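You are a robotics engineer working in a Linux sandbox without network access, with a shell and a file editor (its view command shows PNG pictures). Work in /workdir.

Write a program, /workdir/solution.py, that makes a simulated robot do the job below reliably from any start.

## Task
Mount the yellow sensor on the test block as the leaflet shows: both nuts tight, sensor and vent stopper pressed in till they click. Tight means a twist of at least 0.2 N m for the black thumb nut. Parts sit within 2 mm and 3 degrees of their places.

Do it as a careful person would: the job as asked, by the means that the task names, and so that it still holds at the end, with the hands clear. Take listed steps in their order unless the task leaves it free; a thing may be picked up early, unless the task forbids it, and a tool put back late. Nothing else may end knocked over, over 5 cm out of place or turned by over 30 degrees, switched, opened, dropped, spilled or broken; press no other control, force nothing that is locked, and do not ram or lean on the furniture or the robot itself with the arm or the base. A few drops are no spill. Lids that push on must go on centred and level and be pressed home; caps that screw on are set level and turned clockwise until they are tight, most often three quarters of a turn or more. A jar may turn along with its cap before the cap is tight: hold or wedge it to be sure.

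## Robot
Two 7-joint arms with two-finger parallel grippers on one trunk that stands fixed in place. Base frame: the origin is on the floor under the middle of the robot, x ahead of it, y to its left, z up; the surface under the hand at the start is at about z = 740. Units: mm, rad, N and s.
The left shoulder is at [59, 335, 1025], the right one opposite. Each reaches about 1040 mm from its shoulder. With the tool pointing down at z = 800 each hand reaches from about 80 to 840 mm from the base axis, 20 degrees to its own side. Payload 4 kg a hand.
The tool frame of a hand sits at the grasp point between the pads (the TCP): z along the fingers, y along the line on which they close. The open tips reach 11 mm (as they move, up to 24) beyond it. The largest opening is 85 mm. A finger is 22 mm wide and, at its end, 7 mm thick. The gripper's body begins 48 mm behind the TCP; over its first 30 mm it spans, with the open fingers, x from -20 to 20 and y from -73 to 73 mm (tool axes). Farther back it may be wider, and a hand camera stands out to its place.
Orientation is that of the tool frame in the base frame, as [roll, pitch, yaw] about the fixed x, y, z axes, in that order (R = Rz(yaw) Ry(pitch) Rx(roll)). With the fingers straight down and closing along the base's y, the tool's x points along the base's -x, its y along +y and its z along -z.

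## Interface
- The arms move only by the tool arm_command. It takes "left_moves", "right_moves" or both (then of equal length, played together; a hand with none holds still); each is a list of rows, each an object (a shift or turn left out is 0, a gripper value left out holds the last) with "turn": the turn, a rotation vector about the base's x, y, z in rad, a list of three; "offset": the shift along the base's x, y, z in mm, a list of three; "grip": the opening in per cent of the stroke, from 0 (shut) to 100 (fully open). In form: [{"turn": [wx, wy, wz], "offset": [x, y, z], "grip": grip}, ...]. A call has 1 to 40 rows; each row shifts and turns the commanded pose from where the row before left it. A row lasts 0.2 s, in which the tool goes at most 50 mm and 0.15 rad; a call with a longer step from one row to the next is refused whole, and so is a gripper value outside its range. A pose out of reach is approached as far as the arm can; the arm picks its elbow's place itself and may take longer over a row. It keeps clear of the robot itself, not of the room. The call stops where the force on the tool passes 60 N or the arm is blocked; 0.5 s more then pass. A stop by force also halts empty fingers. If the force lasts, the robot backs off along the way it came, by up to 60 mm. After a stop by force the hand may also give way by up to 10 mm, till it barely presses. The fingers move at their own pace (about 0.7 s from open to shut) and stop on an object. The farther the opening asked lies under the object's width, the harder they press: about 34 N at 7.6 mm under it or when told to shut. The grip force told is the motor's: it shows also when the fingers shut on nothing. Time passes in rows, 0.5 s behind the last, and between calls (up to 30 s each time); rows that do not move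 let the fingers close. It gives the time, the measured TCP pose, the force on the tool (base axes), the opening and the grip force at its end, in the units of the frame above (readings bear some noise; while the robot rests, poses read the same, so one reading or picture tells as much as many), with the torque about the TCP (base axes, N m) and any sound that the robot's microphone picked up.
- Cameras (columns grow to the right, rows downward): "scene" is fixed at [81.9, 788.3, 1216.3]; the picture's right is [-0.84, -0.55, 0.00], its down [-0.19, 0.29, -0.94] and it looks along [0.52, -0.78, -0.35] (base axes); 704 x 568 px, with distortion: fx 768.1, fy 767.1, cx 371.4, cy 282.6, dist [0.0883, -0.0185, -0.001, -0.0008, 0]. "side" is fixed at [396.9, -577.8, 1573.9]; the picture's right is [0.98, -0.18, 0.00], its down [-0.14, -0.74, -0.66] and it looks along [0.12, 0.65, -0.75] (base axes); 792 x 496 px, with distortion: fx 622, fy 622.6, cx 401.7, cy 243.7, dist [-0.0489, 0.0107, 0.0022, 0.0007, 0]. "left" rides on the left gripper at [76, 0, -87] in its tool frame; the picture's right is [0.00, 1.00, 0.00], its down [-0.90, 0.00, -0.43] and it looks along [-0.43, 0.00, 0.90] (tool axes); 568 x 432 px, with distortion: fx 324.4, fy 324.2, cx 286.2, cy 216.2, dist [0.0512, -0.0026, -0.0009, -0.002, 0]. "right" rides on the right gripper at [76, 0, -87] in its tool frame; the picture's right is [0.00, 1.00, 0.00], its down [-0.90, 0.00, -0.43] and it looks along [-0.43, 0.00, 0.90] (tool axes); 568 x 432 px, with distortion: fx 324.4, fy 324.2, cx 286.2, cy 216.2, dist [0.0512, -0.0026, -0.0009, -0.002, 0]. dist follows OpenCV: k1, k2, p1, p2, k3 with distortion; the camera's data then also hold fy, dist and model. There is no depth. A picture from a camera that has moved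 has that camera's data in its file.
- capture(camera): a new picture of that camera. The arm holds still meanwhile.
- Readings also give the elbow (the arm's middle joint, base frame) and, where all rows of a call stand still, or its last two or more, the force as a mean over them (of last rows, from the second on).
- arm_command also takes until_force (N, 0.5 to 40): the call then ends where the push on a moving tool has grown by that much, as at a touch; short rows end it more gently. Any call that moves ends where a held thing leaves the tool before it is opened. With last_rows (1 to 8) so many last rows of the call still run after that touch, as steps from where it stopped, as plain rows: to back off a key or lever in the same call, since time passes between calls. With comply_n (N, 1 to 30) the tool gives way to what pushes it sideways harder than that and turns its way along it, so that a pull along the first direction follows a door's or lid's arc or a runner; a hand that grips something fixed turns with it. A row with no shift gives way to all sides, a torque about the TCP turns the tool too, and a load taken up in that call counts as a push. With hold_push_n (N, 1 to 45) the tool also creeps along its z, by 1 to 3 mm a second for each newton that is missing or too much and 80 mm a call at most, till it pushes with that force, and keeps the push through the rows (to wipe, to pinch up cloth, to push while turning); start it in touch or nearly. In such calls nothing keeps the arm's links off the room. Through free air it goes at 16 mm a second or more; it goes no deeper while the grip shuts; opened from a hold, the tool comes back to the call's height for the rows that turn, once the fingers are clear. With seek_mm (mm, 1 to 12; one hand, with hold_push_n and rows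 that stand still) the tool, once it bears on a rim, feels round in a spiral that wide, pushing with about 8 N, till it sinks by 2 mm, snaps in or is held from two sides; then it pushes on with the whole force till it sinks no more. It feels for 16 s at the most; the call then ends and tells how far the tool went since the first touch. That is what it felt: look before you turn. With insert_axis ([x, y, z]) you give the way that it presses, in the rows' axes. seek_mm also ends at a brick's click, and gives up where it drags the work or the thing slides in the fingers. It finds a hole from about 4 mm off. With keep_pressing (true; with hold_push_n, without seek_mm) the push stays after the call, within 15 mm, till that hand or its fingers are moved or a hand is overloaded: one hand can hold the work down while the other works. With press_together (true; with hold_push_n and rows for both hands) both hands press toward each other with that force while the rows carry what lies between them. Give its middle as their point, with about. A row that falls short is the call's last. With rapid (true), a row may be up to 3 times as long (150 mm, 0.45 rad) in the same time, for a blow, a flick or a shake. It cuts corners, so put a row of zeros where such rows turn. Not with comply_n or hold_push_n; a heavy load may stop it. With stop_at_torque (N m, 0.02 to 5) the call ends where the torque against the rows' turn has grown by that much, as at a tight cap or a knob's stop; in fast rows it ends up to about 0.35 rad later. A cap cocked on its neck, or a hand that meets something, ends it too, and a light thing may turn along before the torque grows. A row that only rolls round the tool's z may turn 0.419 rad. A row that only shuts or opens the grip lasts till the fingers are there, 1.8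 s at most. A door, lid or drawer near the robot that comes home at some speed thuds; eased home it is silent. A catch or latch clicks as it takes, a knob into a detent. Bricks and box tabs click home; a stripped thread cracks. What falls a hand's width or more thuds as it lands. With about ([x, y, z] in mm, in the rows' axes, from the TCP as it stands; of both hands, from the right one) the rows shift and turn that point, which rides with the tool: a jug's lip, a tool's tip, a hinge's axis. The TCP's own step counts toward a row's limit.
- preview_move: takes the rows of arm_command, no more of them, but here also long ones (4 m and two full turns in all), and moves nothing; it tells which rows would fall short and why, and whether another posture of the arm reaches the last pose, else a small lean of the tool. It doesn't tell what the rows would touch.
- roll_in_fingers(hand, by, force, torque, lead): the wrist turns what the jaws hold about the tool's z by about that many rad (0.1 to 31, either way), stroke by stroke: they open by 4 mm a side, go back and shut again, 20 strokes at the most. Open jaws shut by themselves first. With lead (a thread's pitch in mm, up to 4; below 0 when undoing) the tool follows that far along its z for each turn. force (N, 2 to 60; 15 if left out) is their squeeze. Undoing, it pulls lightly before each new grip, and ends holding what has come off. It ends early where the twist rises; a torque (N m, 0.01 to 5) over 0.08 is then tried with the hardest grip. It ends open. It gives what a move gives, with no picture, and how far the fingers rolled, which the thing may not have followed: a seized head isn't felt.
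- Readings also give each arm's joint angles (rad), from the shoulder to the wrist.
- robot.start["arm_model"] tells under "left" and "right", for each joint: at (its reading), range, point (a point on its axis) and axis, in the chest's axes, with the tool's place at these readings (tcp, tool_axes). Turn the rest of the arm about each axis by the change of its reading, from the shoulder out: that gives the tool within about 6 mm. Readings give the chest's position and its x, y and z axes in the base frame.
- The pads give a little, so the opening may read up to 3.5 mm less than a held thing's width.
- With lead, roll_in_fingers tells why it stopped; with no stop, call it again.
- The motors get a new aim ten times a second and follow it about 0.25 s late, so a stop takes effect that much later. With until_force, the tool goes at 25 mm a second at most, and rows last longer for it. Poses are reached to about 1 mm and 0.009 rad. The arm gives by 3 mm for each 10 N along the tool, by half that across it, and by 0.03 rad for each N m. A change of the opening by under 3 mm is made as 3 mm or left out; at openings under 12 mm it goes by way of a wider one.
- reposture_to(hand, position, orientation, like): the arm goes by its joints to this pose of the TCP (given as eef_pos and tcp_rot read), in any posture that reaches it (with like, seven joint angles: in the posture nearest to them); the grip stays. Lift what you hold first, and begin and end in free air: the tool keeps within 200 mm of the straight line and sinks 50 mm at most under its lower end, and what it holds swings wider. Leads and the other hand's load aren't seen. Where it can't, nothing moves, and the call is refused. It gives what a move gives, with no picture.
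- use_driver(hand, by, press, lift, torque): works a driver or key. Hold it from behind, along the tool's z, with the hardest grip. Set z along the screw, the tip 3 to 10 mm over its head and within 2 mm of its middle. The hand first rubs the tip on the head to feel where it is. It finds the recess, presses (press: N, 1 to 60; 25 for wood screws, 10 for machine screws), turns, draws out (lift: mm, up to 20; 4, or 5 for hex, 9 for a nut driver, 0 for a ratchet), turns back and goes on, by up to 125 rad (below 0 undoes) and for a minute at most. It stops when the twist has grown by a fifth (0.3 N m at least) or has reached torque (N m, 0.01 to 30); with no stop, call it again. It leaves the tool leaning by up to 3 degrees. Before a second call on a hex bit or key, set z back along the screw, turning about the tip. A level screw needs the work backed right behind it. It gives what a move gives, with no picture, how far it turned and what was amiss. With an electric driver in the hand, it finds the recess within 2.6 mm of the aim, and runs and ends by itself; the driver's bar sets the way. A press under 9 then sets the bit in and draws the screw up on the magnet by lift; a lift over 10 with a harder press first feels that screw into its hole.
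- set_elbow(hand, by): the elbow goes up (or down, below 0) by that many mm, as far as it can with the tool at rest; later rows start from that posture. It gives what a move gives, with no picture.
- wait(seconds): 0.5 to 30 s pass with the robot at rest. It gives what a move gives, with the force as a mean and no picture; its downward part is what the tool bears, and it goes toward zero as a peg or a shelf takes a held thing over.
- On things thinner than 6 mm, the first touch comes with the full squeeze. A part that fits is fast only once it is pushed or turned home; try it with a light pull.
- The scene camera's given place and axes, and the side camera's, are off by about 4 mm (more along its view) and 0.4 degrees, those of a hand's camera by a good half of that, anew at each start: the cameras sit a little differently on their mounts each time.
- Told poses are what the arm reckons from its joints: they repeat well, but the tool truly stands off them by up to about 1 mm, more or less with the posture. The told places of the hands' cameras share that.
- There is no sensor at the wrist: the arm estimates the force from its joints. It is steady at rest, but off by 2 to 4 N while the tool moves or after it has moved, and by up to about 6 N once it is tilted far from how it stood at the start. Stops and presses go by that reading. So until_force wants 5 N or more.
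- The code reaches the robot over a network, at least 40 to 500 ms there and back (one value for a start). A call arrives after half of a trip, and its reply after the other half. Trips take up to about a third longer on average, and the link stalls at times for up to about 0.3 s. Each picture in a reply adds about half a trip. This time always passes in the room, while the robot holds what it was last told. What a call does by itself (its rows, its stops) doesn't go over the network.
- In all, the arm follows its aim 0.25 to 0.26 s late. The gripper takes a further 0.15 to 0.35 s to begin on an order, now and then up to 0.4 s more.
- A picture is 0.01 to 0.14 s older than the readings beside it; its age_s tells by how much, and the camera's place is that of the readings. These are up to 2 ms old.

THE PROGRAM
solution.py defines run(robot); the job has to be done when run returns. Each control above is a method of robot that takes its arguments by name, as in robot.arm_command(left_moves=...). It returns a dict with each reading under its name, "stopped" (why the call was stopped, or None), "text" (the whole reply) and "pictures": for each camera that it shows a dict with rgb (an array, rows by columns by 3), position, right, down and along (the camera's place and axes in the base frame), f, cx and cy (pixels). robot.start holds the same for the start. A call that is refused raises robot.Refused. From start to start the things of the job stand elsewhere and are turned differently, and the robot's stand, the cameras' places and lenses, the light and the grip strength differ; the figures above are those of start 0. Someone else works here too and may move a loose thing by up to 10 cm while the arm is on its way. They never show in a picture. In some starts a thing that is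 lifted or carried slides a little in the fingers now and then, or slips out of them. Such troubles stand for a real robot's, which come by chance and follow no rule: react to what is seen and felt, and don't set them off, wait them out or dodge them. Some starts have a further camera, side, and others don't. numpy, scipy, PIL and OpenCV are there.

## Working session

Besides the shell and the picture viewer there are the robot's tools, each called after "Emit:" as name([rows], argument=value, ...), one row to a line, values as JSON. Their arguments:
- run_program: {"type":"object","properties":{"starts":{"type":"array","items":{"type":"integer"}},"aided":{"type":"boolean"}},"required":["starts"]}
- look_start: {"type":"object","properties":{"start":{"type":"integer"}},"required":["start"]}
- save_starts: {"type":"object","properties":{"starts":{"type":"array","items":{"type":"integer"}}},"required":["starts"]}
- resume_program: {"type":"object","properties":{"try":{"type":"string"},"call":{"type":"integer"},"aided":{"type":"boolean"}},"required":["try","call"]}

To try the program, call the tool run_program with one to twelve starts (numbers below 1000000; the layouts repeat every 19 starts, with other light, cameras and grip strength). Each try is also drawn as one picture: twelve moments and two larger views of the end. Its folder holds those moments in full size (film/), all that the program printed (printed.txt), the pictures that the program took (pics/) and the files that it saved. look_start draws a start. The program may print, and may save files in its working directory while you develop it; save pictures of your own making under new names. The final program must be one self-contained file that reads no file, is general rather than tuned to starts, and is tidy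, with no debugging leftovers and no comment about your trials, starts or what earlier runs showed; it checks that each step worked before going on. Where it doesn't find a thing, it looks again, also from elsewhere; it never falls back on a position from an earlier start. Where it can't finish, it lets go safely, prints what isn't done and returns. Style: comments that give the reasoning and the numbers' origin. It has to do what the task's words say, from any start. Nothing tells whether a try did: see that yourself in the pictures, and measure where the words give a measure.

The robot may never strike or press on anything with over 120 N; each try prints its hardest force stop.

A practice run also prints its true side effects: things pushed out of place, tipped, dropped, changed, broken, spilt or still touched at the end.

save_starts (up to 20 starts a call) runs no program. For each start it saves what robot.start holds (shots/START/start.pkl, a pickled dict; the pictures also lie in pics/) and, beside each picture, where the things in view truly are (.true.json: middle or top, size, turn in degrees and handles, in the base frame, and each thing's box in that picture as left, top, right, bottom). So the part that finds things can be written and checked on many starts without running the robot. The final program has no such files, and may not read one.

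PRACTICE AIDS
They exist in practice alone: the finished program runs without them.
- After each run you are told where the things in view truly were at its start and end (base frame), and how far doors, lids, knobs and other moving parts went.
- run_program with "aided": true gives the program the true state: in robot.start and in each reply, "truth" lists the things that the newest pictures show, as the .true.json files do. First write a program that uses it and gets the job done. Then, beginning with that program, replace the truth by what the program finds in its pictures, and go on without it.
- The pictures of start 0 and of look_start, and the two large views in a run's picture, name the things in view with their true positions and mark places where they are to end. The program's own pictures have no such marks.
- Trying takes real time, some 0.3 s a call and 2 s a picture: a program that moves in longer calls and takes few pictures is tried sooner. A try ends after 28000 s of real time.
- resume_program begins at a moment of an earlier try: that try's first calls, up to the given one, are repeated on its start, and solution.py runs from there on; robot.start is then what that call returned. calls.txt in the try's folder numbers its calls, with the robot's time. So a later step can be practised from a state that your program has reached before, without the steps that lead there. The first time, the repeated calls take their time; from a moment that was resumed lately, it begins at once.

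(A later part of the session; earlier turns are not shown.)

```bash
cd /workdir; ls; cat p1_model.py
```

```text
cal0.npy
cal1.py
cal13.npy
cal2.py
cal3.py
cal4.py
geo.py
mont.py
ortho0.py
p1_model.py
p2_vision.py
pics
runs
shots
show_starts.py
solution.py
start0
t_det0.py
v
vis0.py
"""Mount the yellow sensor on the test block, in the order of the leaflet.

Centring ring, adapter flange, two claw clamps, two thumb nuts, sensor, vent stopper.
Everything is found in the hand cameras' pictures: colour proposes a thing, then the edges of
its model are fitted to the picture. Units are mm, rad and N; poses are 4 x 4 matrices.
"""
import itertools

import cv2
import numpy as np
from scipy.spatial.transform import Rotation

# ---------------------------------------------------------------------------- geometry

TABLE = 740.0                                   # from the robot's description
UP = np.array([0.0, 0.0, 1.0])
DOWN = np.diag([-1.0, 1.0, -1.0])               # tool axes with the fingers straight down
inv = np.linalg.inv
norm = np.linalg.norm


def turn(vector):
    return Rotation.from_rotvec(vector).as_matrix()


def turn_of(matrix):
    return Rotation.from_matrix(matrix[:3, :3]).as_rotvec()


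def frame(axes=np.eye(3), at=(0, 0, 0)):
    pose = np.eye(4)
    pose[:3, :3], pose[:3, 3] = axes, at
    return pose


def shifted(pose, by):
    return frame(pose[:3, :3], pose[:3, 3] + by)


def apply(pose, points):
    return np.asarray(points) @ pose[:3, :3].T + pose[:3, 3]


def unit(vectors):
    return vectors / np.maximum(norm(vectors, axis=-1, keepdims=True), 1e-9)


def angle_between(a, b):
    return float(np.arccos(np.clip(unit(a) @ unit(b), -1, 1)))


def wrap(angle):
    return (angle + np.pi) % (2 * np.pi) - np.pi


# A wire is a table of points with a tangent and a radius each. With radius 0 it is a sharp
# edge; otherwise it is the core of a round bar, whose outline depends on the point of view.

def arc(radius, z, centre=(0, 0), span=(0, 2 * np.pi), bar=0.0, count=40):
    a = span[0] + (span[1] - span[0]) * (np.arange(count) + 0.5) / count
    return np.c_[centre[0] + radius * np.cos(a), centre[1] + radius * np.sin(a), 0 * a + z,
                 -np.sin(a), np.cos(a), 0 * a, 0 * a + bar]


def line(a, b, count, bar=0.0):
    a, b = np.array(a, float), np.array(b, float)
    steps = (np.arange(count)[:, None] + 0.5) / count
    return np.c_[a + steps * (b - a), np.tile(unit(b - a), (count, 1)), np.full(count, bar)]


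def rod(radius, z0, z1, count, centre=(0, 0)):
    return np.vstack([line((*centre, z0), (*centre, z1), count, s * radius) for s in (1, -1)])


def rectangle(hx, hy, corner):
    """The straight parts of a rounded rectangle at z = 0, a point every 5 mm."""
    x, y = hx - corner, hy - corner
    return np.vstack([line((s * hx, -y, 0), (s * hx, y, 0), int(y / 2.5)) for s in (1, -1)]
                     + [line((-x, s * hy, 0), (x, s * hy, 0), int(x / 2.5)) for s in (1, -1)])


# A solid is a function that gives the distance of points from it (negative inside).

def outside(*excess):
    excess = np.stack(excess, -1)
    return norm(np.maximum(excess, 0), axis=-1) + np.minimum(excess.max(-1), 0)


def cylinder(radius, z0, z1, centre=(0, 0)):
    return lambda p: outside(np.hypot(p[..., 0] - centre[0], p[..., 1] - centre[1]) - radius,
                             np.abs(p[..., 2] - (z0 + z1) / 2) - (z1 - z0) / 2)


def cuboid(low, high):
    middle, half = np.add(low, high) / 2, np.subtract(high, low) / 2
    return lambda p: outside(*np.moveaxis(np.abs(p - middle) - half, -1, 0))


def union(*solids):
    return lambda p: np.minimum.reduce([solid(p) for solid in solids])


def without(solid, hollow):
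    return lambda p: np.maximum(solid(p), -hollow(p))


# ---------------------------------------------------------------------------- the things

class Shape:
    """A kind of thing. All sizes were measured by fitting these models to close pictures.

    wires, solid  its edges and its body, in its own frame
    colour        the colour class (see View.colours) of the patch by which it is spotted
    middle        the middle of that patch, which is also the pivot of its pose
    patch, halo   half sizes (or radii from..to) of the patch and of the bare table round it
    rest          the height of its origin when it rests on the table
    symmetric     turning it about its z changes nothing
    lying         it rests on its side, with its z level
    """

    def __init__(self, name, wires, solid, colour=None, middle=(0, 0, 0), patch=None, halo=None,
                 rest=0.0, symmetric=True, lying=False):
        self.name, self.wires, self.solid = name, np.vstack(wires), solid
        self.colour, self.middle = colour, np.array(middle, float)
        self.patch, self.halo, self.rest = patch, halo, rest
        self.symmetric, self.lying = symmetric, lying

    def resting(self, xy, yaw, table):
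        """Its pose on the table with the middle over xy."""
        axes = turn(yaw * UP) @ turn([0, np.pi / 2 if self.lying else 0, 0])
        origin = np.r_[xy[:2], 0] - axes @ self.middle
        return frame(axes, [origin[0], origin[1], table + self.rest])


class Thing:
    def __init__(self, shape, pose, support=1.0):
        self.shape, self.pose, self.support = shape, pose, support

    @property
    def middle(self):
        return apply(self.pose, self.shape.middle)

    def distance(self, points):
        return self.shape.solid(apply(inv(self.pose), points))


# The block's frame lies in the middle of its top face, with y from the vent to the port.
PORT, VENT, STUDS = (0, 15), (0, -77), ((0, 57), (0, -27))
STUD_HEIGHT = 30.0
BLOCK = Shape(
    'test block',
    [rectangle(42, 105, 7), arc(20.8, 0, PORT), arc(5.4, 0, VENT, count=20)]
    + [rod(3, 3, 26, 8, stud) for stud in STUDS]
    + [arc(3, STUD_HEIGHT - 0.7, stud, count=10) for stud in STUDS],
    union(cuboid((-42, -105, -34), (42, 105, 0)), cuboid((-52, -130, -34), (52, 130, -26)),
          cuboid((42, -9, -34), (72, 9, -6)), cuboid((70, -17, -34), (82, 17, 0)),    # pipe, cap
          *[cylinder(3, 0, STUD_HEIGHT - 0.7, stud) for stud in STUDS]),
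    'grey', patch=(38, 100), halo=(75, 155), rest=34, symmetric=False)
STAND = Shape(
    'sensor stand', [rectangle(25, 55, 1), arc(7, 0, (0, 28), count=20), arc(5, 0, (0, -32), count=16)],
    cuboid((-25, -55, -22), (25, 55, 0)),
    'grey', patch=(21, 51), halo=(40, 70), rest=22, symmetric=False)
# Ring, flange, clamp and nut have their origin at the foot, under the middle of their hole.
RING = Shape(
    'centring ring',
    [arc(22.5, 5, bar=2.8, count=60), arc(22.5, 5, bar=-2.8, count=60), arc(17.4, 10), arc(19.4, 9.3)],
    union(lambda p: np.hypot(np.hypot(p[..., 0], p[..., 1]) - 22.5, p[..., 2] - 5) - 2.8,
          without(cylinder(19.4, 0, 9.3), cylinder(17.6, -9, 19))),
    'grey', (0, 0, 7), (18, 24), (29, 35))
FLANGE = Shape(
    'adapter flange',
    [arc(27.5, 6, count=70), arc(11.4, 30, count=30), arc(7.3, 30, count=20), rod(11.4, 15, 28, 5)],
    union(cylinder(27.5, 0, 6), cylinder(11.4, 6, 30)),
    'grey', (0, 0, 6), (13, 25), (33, 39))
CLAMP = Shape(                                  # x points to its hollow end, which faces the flange
    'claw clamp',
    [line((-11, -11, 18), (-11, 11, 18), 14), arc(3.5, 18, count=20),
     arc(22, 18, (42.6, 0), (np.pi - 0.35, np.pi + 0.35), count=12)]
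    + [line((-7, s * 15, 18), (18.5, s * 15, 18), 16) for s in (1, -1)]
    + [line((-7, s * 15, 0), (14, s * 15, 0), 8) for s in (1, -1)]
    + [arc(3, 18, (19.5, s * 12), (0, s * 1.5), count=4) for s in (1, -1)],
    without(cuboid((-11, -15, 0), (22.5, 15, 18)), cylinder(22, -9, 29, (42.6, 0))),
    'red', (5, 0, 15), (0, 12), (28, 34), symmetric=False)
NUT = Shape(
    'thumb nut', [arc(12.8, 15.7), arc(3.2, 16, count=16), arc(12.8, 5.3, count=24), rod(12.8, 6, 15, 4)],
    union(cylinder(12.8, 5.3, 15.7), cylinder(8, 0, 6)),
    'grey', (0, 0, 12), (0, 10), (19, 25))
# Sensor and stopper have their origin at the shoulder; the stem points along -z.
SENSOR = Shape(
    'yellow sensor',
    [rod(16.1, 2, 53, 18), arc(16, 0), arc(16.2, 15.8), arc(16.2, 41.8), arc(15.2, 55.6),
     rod(5.9, -12, -1, 6), arc(5, -16, count=14), rod(6.5, 57, 63, 3), arc(6.5, 63.7, count=14)],
    union(cylinder(16, 0, 54.8), cylinder(5.2, -16, 0), cylinder(6.5, 0, 63.7)),
    'yellow', (0, 0, 29), (0, 10), (26, 44), rest=16.2, lying=True)
STOPPER = Shape(
    'vent stopper',
    [rod(8.9, 1, 13, 10), arc(8.9, 0, count=30), arc(7.9, 16, count=30), rod(3.9, -9, -1, 7),
     arc(3.2, -12, count=14)],
    union(cylinder(8.9, 0, 15), cylinder(3.3, -12, 0)),
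    'green', (0, 0, 8), (0, 6), (17, 23), rest=9, lying=True)

# ---------------------------------------------------------------------------- the gripper

# The hand camera in the tool frame, as the pictures' own data give it.
CAMERA_MOUNT = frame([[0, -0.9028, -0.4301], [1, 0, 0], [0, -0.4301, 0.9028]], [75.7, 0, -87.7])
FULL_OPENING = 85.0


def tip_length(opening):
    """How far the tips reach beyond the TCP: 11 when open, swung forward on 57 mm links."""
    return 11 + np.sqrt(57.15 ** 2 - (opening / 2 - 5.2) ** 2) - 43.3


def finger_boxes(opening):
    """Pad, its backing and the links of both fingers, as (low, high) corners in the tool frame."""
    y, tip = opening / 2, tip_length(opening)
    boxes = [((-11, y, tip - 38), (11, y + 7, tip)), ((-10, y + 7, tip - 44), (10, y + 14, tip - 6)),
             ((-16, y, tip - 60), (16, y + 34, tip - 41)), ((-20, y, tip - 90), (20, 75, tip - 55))]
    return boxes + [((x0, -y1, z0), (x1, -y0, z1)) for (x0, y0, z0), (x1, y1, z1) in boxes]


# Palm, camera, the box opposite to it, the wrist's own camera housing, and the wrist.
HAND_BOXES = [((-20, -40, -100), (20, 40, -47)), ((60, -16, -118), (100, 16, -81)),
              ((-56, -20, -122), (-30, 20, -82)), ((30, -50, -175), (82, 50, -135)),
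              ((-42, -42, -310), (42, 42, -100))]


def box_points(low, high, spacing):
    """Points on the faces of a box."""
    axes = [np.linspace(a, b, int(np.ceil((b - a) / spacing)) + 1) for a, b in zip(low, high)]
    points = np.stack(np.meshgrid(*axes, indexing='ij'), -1).reshape(-1, 3)
    return points[(np.isclose(points, low) | np.isclose(points, high)).any(1)]


def finger_points(opening):
    return np.vstack([box_points(*box, 7 if k % 4 < 2 else 14)
                      for k, box in enumerate(finger_boxes(opening))])


HAND_POINTS = np.vstack([box_points(*box, 25) for box in HAND_BOXES])
# The edges of the open pads that stand out against the table in the hand's own picture.
OPEN_PADS = Shape(
    'open pads',
    [line(a * np.array([1, s, 1]), b * np.array([1, s, 1]), count) for s in (1, -1) for a, b, count in (
        ((11, 43.5, 11), (11, 48.5, 11), 6), ((8, 42.5, 11), (-8, 42.5, 11), 8),
        ((-11, 42.5, 7), (-11, 42.5, -18), 12))],
    None)
```

```bash
cd /workdir; cat p2_vision.py; cat t_det0.py; cat solution.py
```

```text
# ---------------------------------------------------------------------------- pictures

def sample(image, pixels):
    pixels = pixels.astype(np.float32)
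    return cv2.remap(image, pixels[..., 0], pixels[..., 1], cv2.INTER_LINEAR)


class View:
    """One picture of a hand camera. Its pose is steadier than the arm's readings (0.15 mm
    against 0.6 mm), so the tool's pose at that moment is taken from it, too."""

    def __init__(self, picture, opening, mount_error):
        self.lens = [picture[key] for key in ('f', 'fy', 'cx', 'cy', 'dist')]
        axes = np.array([picture['right'], picture['down'], picture['along']]).T
        self.told = frame(turn(turn_of(axes)), picture['position'])
        self.tool = self.told @ inv(CAMERA_MOUNT)
        self.camera = self.told @ mount_error
        self.rgb = picture['rgb'].astype(np.float32)
        smooth = cv2.GaussianBlur(self.rgb, (0, 0), 0.7)
        self.slope = [cv2.Sobel(smooth, -1, dx, 1 - dx, scale=1 / 8) for dx in (1, 0)]
        self.clear = np.zeros(self.rgb.shape[:2], np.uint8)      # where no finger is in the way
        self.clear[4:-4, 4:-4] = 1
        for box in finger_boxes(opening):
            pixels = self.project(apply(self.tool, box_points(*box, 100)))
            hull = cv2.convexHull(np.clip(pixels, -2000, 2000).astype(np.int32))
            cv2.fillConvexPoly(self.clear, hull, 0)
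        self.clear = cv2.erode(self.clear, np.ones((7, 7), np.uint8))
        self.colours = self.classify()

    def project(self, points, camera=None):
        fx, fy, cx, cy, (k1, k2, p1, p2, _) = self.lens
        local = apply(inv(self.camera if camera is None else camera), points)
        depth = np.maximum(local[..., 2], 1)
        x, y = local[..., 0] / depth, local[..., 1] / depth
        r2 = np.minimum(x * x + y * y, 2)       # the lens model holds only inside the picture
        gain = 1 + k1 * r2 + k2 * r2 * r2
        xy, xx, yy = np.clip(x * y, -2, 2), np.minimum(x * x, 2), np.minimum(y * y, 2)
        return np.stack([fx * (x * gain + 2 * p1 * xy + p2 * (r2 + 2 * xx)) + cx,
                         fy * (y * gain + p1 * (r2 + 2 * yy) + 2 * p2 * xy) + cy], -1)

    def classify(self):
        """Colour classes from ratios of the channels, which shade and exposure leave alone.

        Greenness is about 0 on grey things, 0.06 to 0.25 on the table and over 0.33 on the
        stopper; warmth (red over blue, less the camera's cast) is over 1 on red and yellow.
        """
        log = np.log(cv2.GaussianBlur(self.rgb, (0, 0), 1.0) + 4)
        green = log[..., 1] - (log[..., 0] + log[..., 2]) / 2
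        warm = log[..., 0] - log[..., 2]
        table = (green > 0.06) & (green < 0.3) & (np.abs(warm) < 0.5)
        if table.any():
            warm = warm - np.median(warm[table])
        return {'table': table, 'grey': (green <= 0.06) & (warm < 0.6),
                'red': (warm > 0.6) & (green < 0), 'yellow': (warm > 0.6) & (green > 0.1),
                'green': (green >= 0.3) & (warm < 0.4)}

    def shows(self, points):
        return sample(self.clear, self.project(points).reshape(1, -1, 2))[0] > 0

    def outline(self, wires, pose, camera=None):
        """The places and tangents, in the base frame, of the edges that these wires show."""
        points, tangents = apply(pose, wires[:, :3]), wires[:, 3:6] @ pose[:3, :3].T
        eye = (self.camera if camera is None else camera)[:3, 3]
        return points + wires[:, 6:] * unit(np.cross(tangents, eye - points)), tangents

    def visible_wires(self, thing, others=()):
        """The thing's wires that neither it, the other things nor the fingers hide."""
        wires = thing.shape.wires
        if thing.shape.solid is None:
            return wires
        points, _ = self.outline(wires, thing.pose)
        steps = np.r_[np.arange(1, 15, 1.0), np.arange(15, 90, 2.5)][:, None]
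        rays = points[:, None] + unit(self.camera[:3, 3] - points)[:, None] * steps
        seen = self.shows(points) & (thing.distance(rays).min(1) > -0.25)
        for other in others:
            seen &= other.distance(rays).min(1) > 1
        return wires[seen]

    def normals(self, wires, pose):
        points, tangents = self.outline(wires, pose)
        pixels = self.project(points)
        along = unit(self.project(points + 0.1 * tangents) - pixels)
        return pixels, along, along[:, ::-1] * [-1, 1]

    def contrast(self, pixels, normal):
        """Grey levels per pixel across the edge, for each colour; pixels is (edges, trials, 2)."""
        return (sample(self.slope[0], pixels) * normal[:, None, :1]
                + sample(self.slope[1], pixels) * normal[:, None, 1:])

    def find_edges(self, wires, pose, reach):
        """For each wire point the nearest strong edge across it: place, normal and weight."""
        pixels, along, normal = self.normals(wires, pose)
        offsets = np.arange(-reach, reach + 0.01, 0.25)
        across = pixels[:, None] + normal[:, None] * offsets[:, None]
        slope = sum(self.contrast(across + k * along[:, None], normal) for k in (-1, 0, 1))
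        slope = cv2.GaussianBlur(norm(slope, axis=2) / 5.2, (7, 1), 1.5)
        peaks = np.zeros(slope.shape)
        peaks[:, 1:-1] = (slope[:, 1:-1] >= slope[:, :-2]) & (slope[:, 1:-1] > slope[:, 2:])
        merit = peaks * slope * np.exp(-0.5 * (offsets / (0.6 * reach)) ** 2)
        best = np.clip(merit.argmax(1), 1, len(offsets) - 2)
        a, b, c = (slope[np.arange(len(best)), best + k] for k in (-1, 0, 1))
        offset = offsets[best] + 0.25 * np.clip(0.5 * (a - c) / np.minimum(a - 2 * b + c, -1e-6), -1, 1)
        strength = b * (merit.max(1) > 0)       # grain alone gives about 0.5
        return pixels + normal * offset[:, None], normal, strength ** 2 / (strength ** 2 + 2.0 ** 2)


# ---------------------------------------------------------------------------- fitting

def solve(scene, spread, reaches):
    """Fit unknowns so that model edges fall on picture edges (robust Gauss-Newton).

    scene(x) lists (view, camera pose, thing, things that may hide it); spread is how far each
    unknown may be from 0; reaches are the search widths of the rounds, in pixels.
    Returns x and the support: the share of the visible edges that the pictures confirm.
    """
    spread = np.array(spread, float)
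    z = np.zeros(len(spread))
    for reach in reaches:
        found = []
        for k, (view, camera, thing, others) in enumerate(scene(z * spread)):
            view.camera = camera
            wires = view.visible_wires(thing, others)
            if len(wires) >= 8:
                found.append((k, wires, *view.find_edges(wires, thing.pose, reach)))
        if not found:
            return z * spread, 0.0

        def misses(trial):
            rows, gaps = scene(trial * spread), []
            for k, wires, pixels, normal, _ in found:
                view, camera, thing, _ = rows[k]
                points, _ = view.outline(wires, thing.pose, camera)
                gaps.append(((view.project(points, camera) - pixels) * normal).sum(1))
            return np.concatenate(gaps)

        trust = np.concatenate([row[4] for row in found])
        miss = misses(z)
        slopes = np.array([(misses(z + 1e-3 * e) - miss) / 1e-3 for e in np.eye(len(z))]).T
        step = np.zeros(len(z))
        for _ in range(8):
            weight = trust / (1 + ((miss + slopes @ step) / max(0.5, reach / 5)) ** 2)
            step = -np.linalg.solve(slopes.T @ (slopes * weight[:, None]) + np.eye(len(z)),
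                                    slopes.T @ (weight * miss) + z)
        z = z + step
    return z * spread, float(np.mean(trust * np.exp(-0.5 * (misses(z) / 0.8) ** 2)))


def nudged(thing, x, axes=np.eye(3)):
    """The thing shifted by x[:3] and turned about its middle by x[3:], along the given axes."""
    rotation = turn(axes @ x[3:6]) @ thing.pose[:3, :3]
    return Thing(thing.shape, frame(rotation, thing.middle + axes @ x[:3] - rotation @ thing.shape.middle))


def fit(view, thing, spread, axes=np.eye(3), others=(), reaches=(4, 3, 2, 2)):
    x, support = solve(lambda x: [(view, view.camera, nudged(thing, x, axes), others)], spread, reaches)
    fitted = nudged(thing, x, axes)
    fitted.support = support
    return fitted


def sweep(view, guesses, span, others=()):
    """Slide each guess over the table by up to span mm; return them with the best-matching first."""
    ranked = []
    for guess in guesses:
        wires = view.visible_wires(guess, others)
        if len(wires) < 20:
            continue
        pixel = norm(guess.middle - view.camera[:3, 3]) / view.lens[0]
        steps = np.linspace(-span, span, 2 * int(min(span / (1.5 * pixel), 10)) + 3)
        shifts = np.array([(x, y, 0) for x in steps for y in steps])
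        points, _ = view.outline(wires, guess.pose)
        slope = norm(view.contrast(view.project(points[:, None] + shifts), view.normals(wires, guess.pose)[2]), axis=2)
        merit = (slope / (slope + 8)).mean(0)
        ranked.append(Thing(guess.shape, shifted(guess.pose, shifts[merit.argmax()]), merit.max()))
    return sorted(ranked, key=lambda thing: -thing.support)


def fit_resting(view, thing, others=()):
    """Refine a thing that rests on the table: free in x, y and yaw, nearly fixed otherwise."""
    return fit(view, thing, [5, 5, 0.1, 0.001, 0.001, 0.2], others=others)


# ---------------------------------------------------------------------------- finding things

# The stretch of bench that the arms can work on, as a map with 2 mm cells.
CELL = 2.0
MAP = np.stack(np.meshgrid(np.arange(280, 1020, CELL), np.arange(-620, 620, CELL), indexing='ij'), -1)


def from_above(view, names, height):
    """Colour classes drawn onto the map at that height, and where the picture shows the map."""
    pixels = view.project(np.dstack([MAP, np.full(MAP.shape[:2], height)]))
    return [sample((view.colours[name] & (view.clear > 0)).astype(np.float32), pixels) for name in names] \
        + [sample(view.clear.astype(np.float32), pixels)]


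def stencils(shape, yaw):
    """Weights that average over the shape's patch and over its halo."""
    half = int(np.hypot(*shape.halo) / CELL) if shape in (BLOCK, STAND) else int(shape.halo[1] / CELL)
    x, y = np.mgrid[-half:half + 1, -half:half + 1] * CELL
    if shape in (BLOCK, STAND):
        u, v = np.abs(x * np.cos(yaw) + y * np.sin(yaw)), np.abs(y * np.cos(yaw) - x * np.sin(yaw))
        masks = [(u < shape.patch[0]) & (v < shape.patch[1]),
                 np.abs(np.maximum(u - shape.halo[0], v - shape.halo[1]) + 4) < 4]
    else:
        masks = [(np.hypot(x, y) >= low) & (np.hypot(x, y) <= high) for low, high in (shape.patch, shape.halo)]
    return [(mask / mask.sum()).astype(np.float32) for mask in masks]


def spot(view, shape, table):
    """Places (x, y, yaw) where the shape's colour lies with bare table round it, best first."""
    colour, bare, shown = from_above(view, (shape.colour, 'table'), table + shape.rest + (0 if shape.lying else shape.middle[2]))
    yaws = np.arange(0, np.pi, np.pi / 24) if shape in (BLOCK, STAND) else [0.0]
    merits = []
    for yaw in yaws:
        patch, halo = stencils(shape, yaw)
        filled, patch_shown, free, halo_shown = (
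            cv2.filter2D(image, -1, kernel, borderType=cv2.BORDER_CONSTANT)
            for image, kernel in ((colour, patch), (shown, patch), (bare, halo), (shown, halo)))
        filled, free = filled / np.maximum(patch_shown, 0.9), free / np.maximum(halo_shown, 0.6)
        merits.append(np.where((filled > 0.55) & (free > 0.35), filled + free, 0))
    merit, places = np.max(merits, 0), []
    while merit.max() > 0 and len(places) < 8:
        cell = np.unravel_index(merit.argmax(), merit.shape)
        best = (merit > merit[cell] - 0.02) & (norm(MAP - MAP[cell], axis=-1) < 15)
        places.append((*MAP[best].mean(0), yaws[np.argmax([m[cell] for m in merits])]))
        merit[norm(MAP - MAP[cell], axis=-1) < max(shape.patch[1], 20)] = 0
    return places


def detect(view, shape, table, known):
    """All things of that shape that rest on the table in this picture, apart from known ones."""
    found = []
    for x, y, yaw in spot(view, shape, table):
        rough = Thing(shape, shape.resting((x, y), yaw, table))
        others = known + found
        if any(other.distance(rough.middle) < 6 for other in others):
            continue
        if shape in (BLOCK, STAND):
            yaws = yaw + np.add.outer([0, np.pi], np.radians(np.arange(-6, 7, 1.5))).ravel()
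        else:
            yaws = [0] if shape.symmetric and not shape.lying else np.radians(np.arange(0, 360, 7.5))
        guesses = [Thing(shape, shape.resting((x, y), a, table)) for a in yaws]
        ranked = sweep(view, guesses, 14 if shape is BLOCK else 7, others)
        fits = [fit_resting(view, guess, others) for guess in ranked[:4]]
        best = max(fits, key=lambda thing: thing.support, default=None)
        if best and best.support > SUPPORT:
            found.append(best)
    return found


SUPPORT = 0.2
exec(open('p1_model.py').read()+open('p2_vision.py').read())
import pickle,json,sys,time
np.set_printoptions(suppress=True,linewidth=170)
N={'centring ring':RING,'adapter flange':FLANGE,'claw clamp':CLAMP,'black thumb nut':NUT,'yellow sensor':SENSOR,'vent stopper':STOPPER,'sensor stand':STAND}
for s in map(int,sys.argv[1:]):
    st=pickle.load(open(f'shots/{s}/start.pkl','rb'))
    for h in ('left','right'):
        t0=time.time()
        v=View(st['pictures'][h],85,np.eye(4)); known=[]
        tr=json.load(open(f'shots/{s}/pics/000_{h}.true.json'))['things']
        out=[]
        for sh in (BLOCK,STAND,SENSOR,FLANGE,RING,CLAMP,STOPPER,NUT):
            f=detect(v,sh,TABLE,known); known+=f
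            for t in f:
                c=[a for a in tr if N.get(a['name']) is sh and norm(a['centre'][:2]-t.middle[:2])<15]
                ax=t.pose[:3,2 if sh.lying else 0]; yaw=np.degrees(np.arctan2(ax[1],ax[0]))
                if sh is BLOCK: out.append(f'BLOCK{t.middle[:2].round()} {yaw:.0f} {t.support:.2f}')
                elif c: c[0]['ok']=1; out.append(f"{sh.name.split()[1]} {t.support:.2f}"+(f" d{(yaw-c[0]['yaw']+180)%360-180:.0f}" if sh in(CLAMP,SENSOR,STOPPER) else ''))
                else: out.append(f'FALSE-{sh.name.split()[1]}{t.middle[:2].round()} {t.support:.2f}')
        out+=['MISS-'+a['name'].split()[-1] for a in tr if 'ok' not in a and a['name'] in N and v.shows(np.array(a['centre'])+np.array([[20,0,0],[-20,0,0],[0,20,0],[0,-20,0]])).all()]
        print(s,h[0],f'{time.time()-t0:.0f}s',' | '.join(out))
import numpy as np, pickle
from scipy.spatial.transform import Rotation as Rot
DOWN=np.array([[-1.,0,0],[0,1,0],[0,0,-1]])
def Rz(a): return Rot.from_rotvec([0,0,a]).as_matrix()
def Ry(a): return Rot.from_rotvec([0,a,0]).as_matrix()
def Rx(a): return Rot.from_rotvec([a,0,0]).as_matrix()
LOG=[]
class B:
    def __init__(s,r): s.r=r; s.last=r.start
    def pose(s,h): return np.array(s.last[h+'_eef_pos'],float), Rot.from_euler('xyz',s.last[h+'_tcp_rot']).as_matrix()
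    def go(s,h,p,R,grip=None):
        p0,R0=s.pose(h); d=np.array(p)-p0; w=Rot.from_matrix(R@R0.T).as_rotvec()
        n=int(max(1,np.ceil(np.linalg.norm(d)/45),np.ceil(np.linalg.norm(w)/0.14)))
        rows=[{'offset':list(map(float,d/n)),'turn':list(map(float,w/n))} for i in range(n)]
        if grip is not None: rows[0]['grip']=grip
        s.last=s.r.arm_command(**{h+'_moves':rows})
        p1,R1=s.pose(h)
        print('go',h,np.round(p,1),'err',np.round(p1-p,1),np.round(Rot.from_matrix(R1@R.T).as_rotvec(),3),s.last['stopped'], s.last[h+'_joint angles'])
    def snap(s,h,tag):
        r=s.r.capture(camera=h)
        LOG.append(dict(tag=tag,hand=h,pic=r['pictures'][h],read={k:v for k,v in s.last.items() if k not in('pictures','truth')}))
def run(robot):
    b=B(robot)
    b.go('right',[400,-400,1050],DOWN)
    b.go('left',[600,150,880],Rz(1.57)@DOWN)
    b.snap('left','step')
    for d in [(0,0,0)]*2+[(.3,0,0)]*5+[(0,.3,0)]*5+[(0,0,-.5)]*4+[(1,0,0),(0,1,0),(-1,0,0),(0,-1,0),(0,0,5),(0,0,-5),(0,0,5),(0,0,-5),(20,0,0),(-20,0,0),(0,0,20),(0,0,-20),(0,0,0)]:
        b.last=robot.arm_command(left_moves=[{'offset':list(map(float,d))}])
        b.snap('left',('step',d))
    # gripper seen from the side
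    b.go('left',[520,130,860],Rz(0.)@DOWN)
    b.go('right',[450,-250,950],Rz(-1.57)@DOWN)
    b.go('right',[450,-250,950],Rz(-3.14)@DOWN)
    b.go('right',[520,-200,950],Rz(1.57)@DOWN)
    b.go('right',[520,-130,950],Rx(1.1)@Rz(1.57)@DOWN)
    print(robot.preview_move(right_moves=[{'offset':[600,0,0]}]))
    for yaw,g in ((0,100),(0.8,100),(1.57,100),(1.57,50),(1.57,30),(1.57,0),(2.3,30),(3.14,30),(4.0,30),(4.7,30)):
        b.go('left',[520,130,860],Rz(yaw)@DOWN,grip=g); b.last=robot.wait(seconds=1); b.snap('left','own'); b.snap('right','hand')
    pickle.dump(LOG,open('log.pkl','wb'))
```

```bash
cd /workdir; ls start0/pics shots/0 shots/0/pics; cat mont.py; python3 -c "
import json
for t in json.load(open('shots/0/pics/000_side.true.json'))['things']: print(t)
"
```

```text
shots/0:
pics
start.pkl

shots/0/pics:
000_left.json
000_left.png
000_left.true.json
000_right.json
000_right.png
000_right.true.json
000_scene.json
000_scene.png
000_scene.true.json
000_side.json
000_side.png
000_side.true.json

start0/pics:
000_left.json
000_left.png
000_right.json
000_right.png
000_scene.json
000_scene.png
000_side.json
000_side.png
import sys, cv2, numpy as np
# usage: mont.py out cols scale files...
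out, cols, sc = sys.argv[1], int(sys.argv[2]), float(sys.argv[3])
ims=[]
for f in sys.argv[4:]:
    crop=None
    if ':' in f:
        f,c=f.split(':'); crop=list(map(int,c.split(',')))
    im=cv2.imread(f)
    if crop: im=im[crop[1]:crop[3],crop[0]:crop[2]]
    im=cv2.resize(im,None,fx=sc,fy=sc,interpolation=cv2.INTER_CUBIC if sc>1 else cv2.INTER_AREA)
    cv2.putText(im,'/'.join(f.split('/')[-3:]).replace('/pics','').replace('.png',''),(4,14),0,0.45,(0,255,255),1)
    ims.append(im)
H=max(i.shape[0] for i in ims); W=max(i.shape[1] for i in ims)
rows=(len(ims)+cols-1)//cols
M=np.zeros((rows*H,cols*W,3),np.uint8)
for k,i in enumerate(ims): M[k//cols*H:k//cols*H+i.shape[0],k%cols*W:k%cols*W+i.shape[1]]=i
cv2.imwrite(out,M)
{'name': 'centring ring', 'centre': [493.0, 49.0, 745.0], 'size': [51.0, 49.0, 10.0], 'yaw': -60.0, 'tilt': 0, 'foot_top_z': [740.0, 750.0], 'box': [377, 276, 408, 300]}
{'name': 'adapter flange', 'centre': [673.0, 326.0, 755.0], 'size': [55.0, 55.0, 30.0], 'yaw': -147.0, 'tilt': 0, 'foot_top_z': [740.0, 770.0], 'box': [443, 152, 471, 177]}
{'name': 'claw clamp', 'centre': [418.0, -34.0, 749.0], 'size': [34.0, 30.0, 18.0], 'yaw': -99.0, 'tilt': 0, 'foot_top_z': [740.0, 758.0], 'box': [344, 321, 365, 346]}
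{'name': 'claw clamp', 'centre': [766.0, 5.0, 749.0], 'size': [34.0, 30.0, 18.0], 'yaw': -40.0, 'tilt': 0, 'foot_top_z': [740.0, 758.0], 'box': [544, 270, 569, 295]}
{'name': 'black thumb nut', 'centre': [754.0, -143.0, 748.0], 'size': [26.0, 25.0, 16.0], 'yaw': 97.0, 'tilt': 0, 'foot_top_z': [740.0, 756.0], 'box': [573, 349, 592, 368]}
{'name': 'black thumb nut', 'centre': [771.0, -255.0, 748.0], 'size': [26.0, 25.0, 16.0], 'yaw': -82.0, 'tilt': 0, 'foot_top_z': [740.0, 756.0], 'box': [613, 413, 633, 433]}
{'name': 'yellow sensor', 'centre': [504.0, 150.0, 756.0], 'size': [32.0, 32.0, 80.0], 'yaw': -67.0, 'tilt': 90, 'foot_top_z': [740.0, 772.0], 'box': [377, 222, 405, 255]}
{'name': 'vent stopper', 'centre': [519.0, 213.0, 749.0], 'size': [18.0, 18.0, 28.0], 'yaw': -120.0, 'tilt': 91, 'foot_top_z': [740.0, 758.0], 'box': [384, 208, 396, 223]}
{'name': 'sensor stand', 'centre': [770.0, 240.0, 751.0], 'size': [110.0, 50.0, 22.0], 'yaw': -90.0, 'tilt': 0, 'foot_top_z': [740.0, 762.0], 'box': [496, 162, 539, 212]}
```

View /workdir/start0/pics/000_side.png

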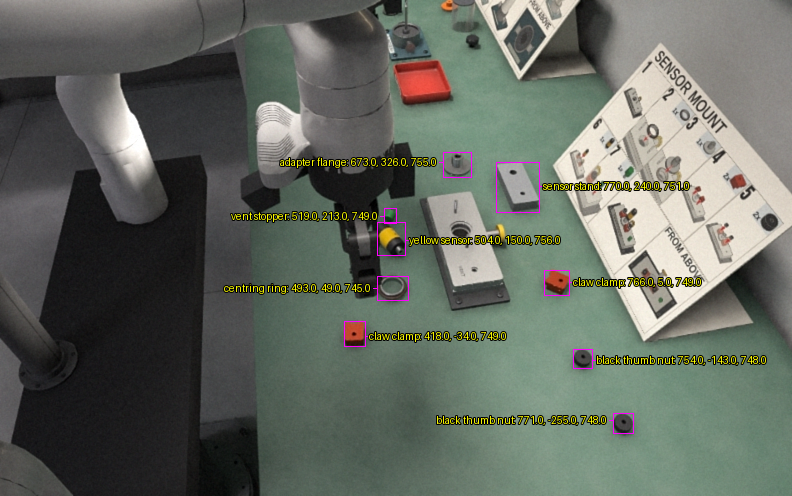

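```bash
cd /workdir; cat > truth_all.py <<'E'
import json,glob
def truth(s):
    out=[]
    for f in glob.glob(f'shots/{s}/pics/*.true.json'):
        for t in json.load(open(f))['things']:
            if not any(o['name']==t['name'] and o['centre']==t['centre'] for o in out): out.append(t)
    return out
if __name__=='__main__':
    for s in range(19):
        T=sorted(truth(s),key=lambda t:t['name'])
        print(s,' '.join(f"{t['name'].split()[-1][:4]}({t['centre'][0]:.0f},{t['centre'][1]:.0f},{t['yaw']:.0f})" for t in T))
E
python3 truth_all.py; ls runs/004_start0 runs/004_start0/film | head -40; cat runs/004_start0/calls.txt | head -5
```

```text
0 flan(673,326,-147) nut(754,-143,97) nut(771,-255,-82) ring(493,49,-60) clam(418,-34,-99) clam(766,5,-40) stan(770,240,-90) stop(519,213,-120) sens(504,150,-67)
1 flan(521,110,71) nut(544,19,21) nut(704,-222,-175) ring(598,299,165) clam(790,-56,123) clam(536,-226,-44) tray(660,560,-90) stop(674,360,86) sens(684,323,61)
2 flan(453,-29,-57) nut(604,-329,143) nut(716,-164,144) ring(724,-15,-35) clam(709,-98,-29) clam(534,-284,49) stan(720,90,-90) stop(521,266,-129) sens(620,231,-82)
3 flan(386,175,-159) nut(462,58,178) nut(656,-127,30) ring(606,397,62) clam(672,48,-107) clam(716,-115,-169) tray(610,610,-90) stan(720,240,-90) stop(453,357,-61) sens(605,282,-169)
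4 flan(699,71,-57) nut(767,-290,-98) nut(747,-40,-29) ring(452,69,10) clam(775,92,89) clam(580,-109,-29) stan(720,190,-90) stop(761,172,103) sens(585,336,62)
5 flan(776,19,-10) nut(525,-162,-97) nut(624,-293,-17) ring(623,203,-79) clam(740,-73,-138) clam(531,32,2) stop(692,284,-176) sens(785,267,168)
6 flan(725,244,-59) nut(511,-179,112) nut(729,-215,132) ring(520,89,36) clam(737,-81,-116) clam(766,-157,-99) tray(660,460,-90) stan(770,90,-90) stop(766,2,-83) sens(537,167,8)
7 flan(480,67,-51) nut(666,-169,77) nut(621,-348,-4) ring(590,167,175) clam(431,-180,63) clam(378,-332,10) tray(610,360,-90) stan(720,-10,-90) stop(789,-98,-174) sens(674,98,-125)
8 flan(392,-75,51) nut(698,-104,37) nut(733,-263,70) ring(633,76,-32) clam(586,-263,163) clam(633,-351,-137) tray(610,410,-90) stan(720,40,-90) stop(680,182,-11) sens(538,179,-121)
9 flan(745,-23,-127) nut(715,-188,1) nut(684,-119,122) ring(434,8,-13) clam(594,-147,-4) clam(481,-153,-120) stan(720,140,-90) stop(461,201,49) sens(814,275,-110)
10 flan(461,231,-172) nut(451,120,-122) nut(731,-153,-98) ring(434,-46,-161) clam(454,52,65) clam(705,90,150) stop(647,160,-166) sens(574,240,74)
11 flan(533,308,-131) nut(596,193,38) nut(707,-216,-127) ring(431,70,172) clam(376,-128,61) clam(575,-195,-109) tray(610,510,-90) stan(720,140,-90) stop(714,216,133) sens(731,-49,-38)
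12 flan(518,356,-83) plat(430,-730,-90) nut(593,-109,-7) nut(468,-61,-85) ring(690,370,-87) clam(429,22,-112) clam(807,-198,107) tray(610,560,-90) plat(430,-610,-90) stat(630,-730,-90) stat(530,-730,-90) stop(658,-31,-95) sens(421,229,167)
13 flan(592,153,-120) nut(712,-143,-58) nut(564,-246,179) ring(485,-38,-113) clam(683,-302,-113) clam(784,-278,86) stan(770,90,-90) stop(717,1,62) sens(663,251,-74)
14 flan(562,121,115) nut(598,-332,177) nut(473,-156,112) ring(453,97,58) clam(696,-91,-168) clam(699,-272,121) tray(610,410,-90) stan(720,40,-90) stop(713,145,142) sens(660,241,103)
15 flan(444,201,-32) nut(484,26,-23) nut(675,-62,67) ring(647,285,-179) clam(665,-251,-63) clam(538,-171,142) stop(447,95,-153) sens(507,373,-66)
16 flan(687,70,89) nut(657,-214,-21) nut(678,-113,174) ring(688,396,-123) clam(672,-293,-73) clam(468,-232,26) stop(518,174,-113) sens(376,277,-17)
17 flan(798,46,118) nut(663,-116,106) nut(652,-218,-90) ring(593,219,-100) clam(739,263,-173) clam(604,-260,-78) stop(610,352,44) sens(560,2,-138)
18 flan(628,283,-115) nut(736,-180,-61) nut(625,-139,180) ring(507,184,-169) clam(564,-190,48) clam(658,-223,-175) stop(672,-97,108) sens(472,69,5)
runs/004_start0:
calls.txt
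film
film.png
log.pkl
pics
printed.txt
solution.py

runs/004_start0/film:
00_0s.png
01_11s.png
02_16s.png
03_28s.png
04_39s.png
05_45s.png
06_59s.png
07_65s.png
08_76s.png
09_89s.png
10_96s.png
11_106s.png
1 2.2 s arm_command
2 5.4 s arm_command
3 5.7 s capture
4 6.8 s arm_command
5 7.1 s capture
```

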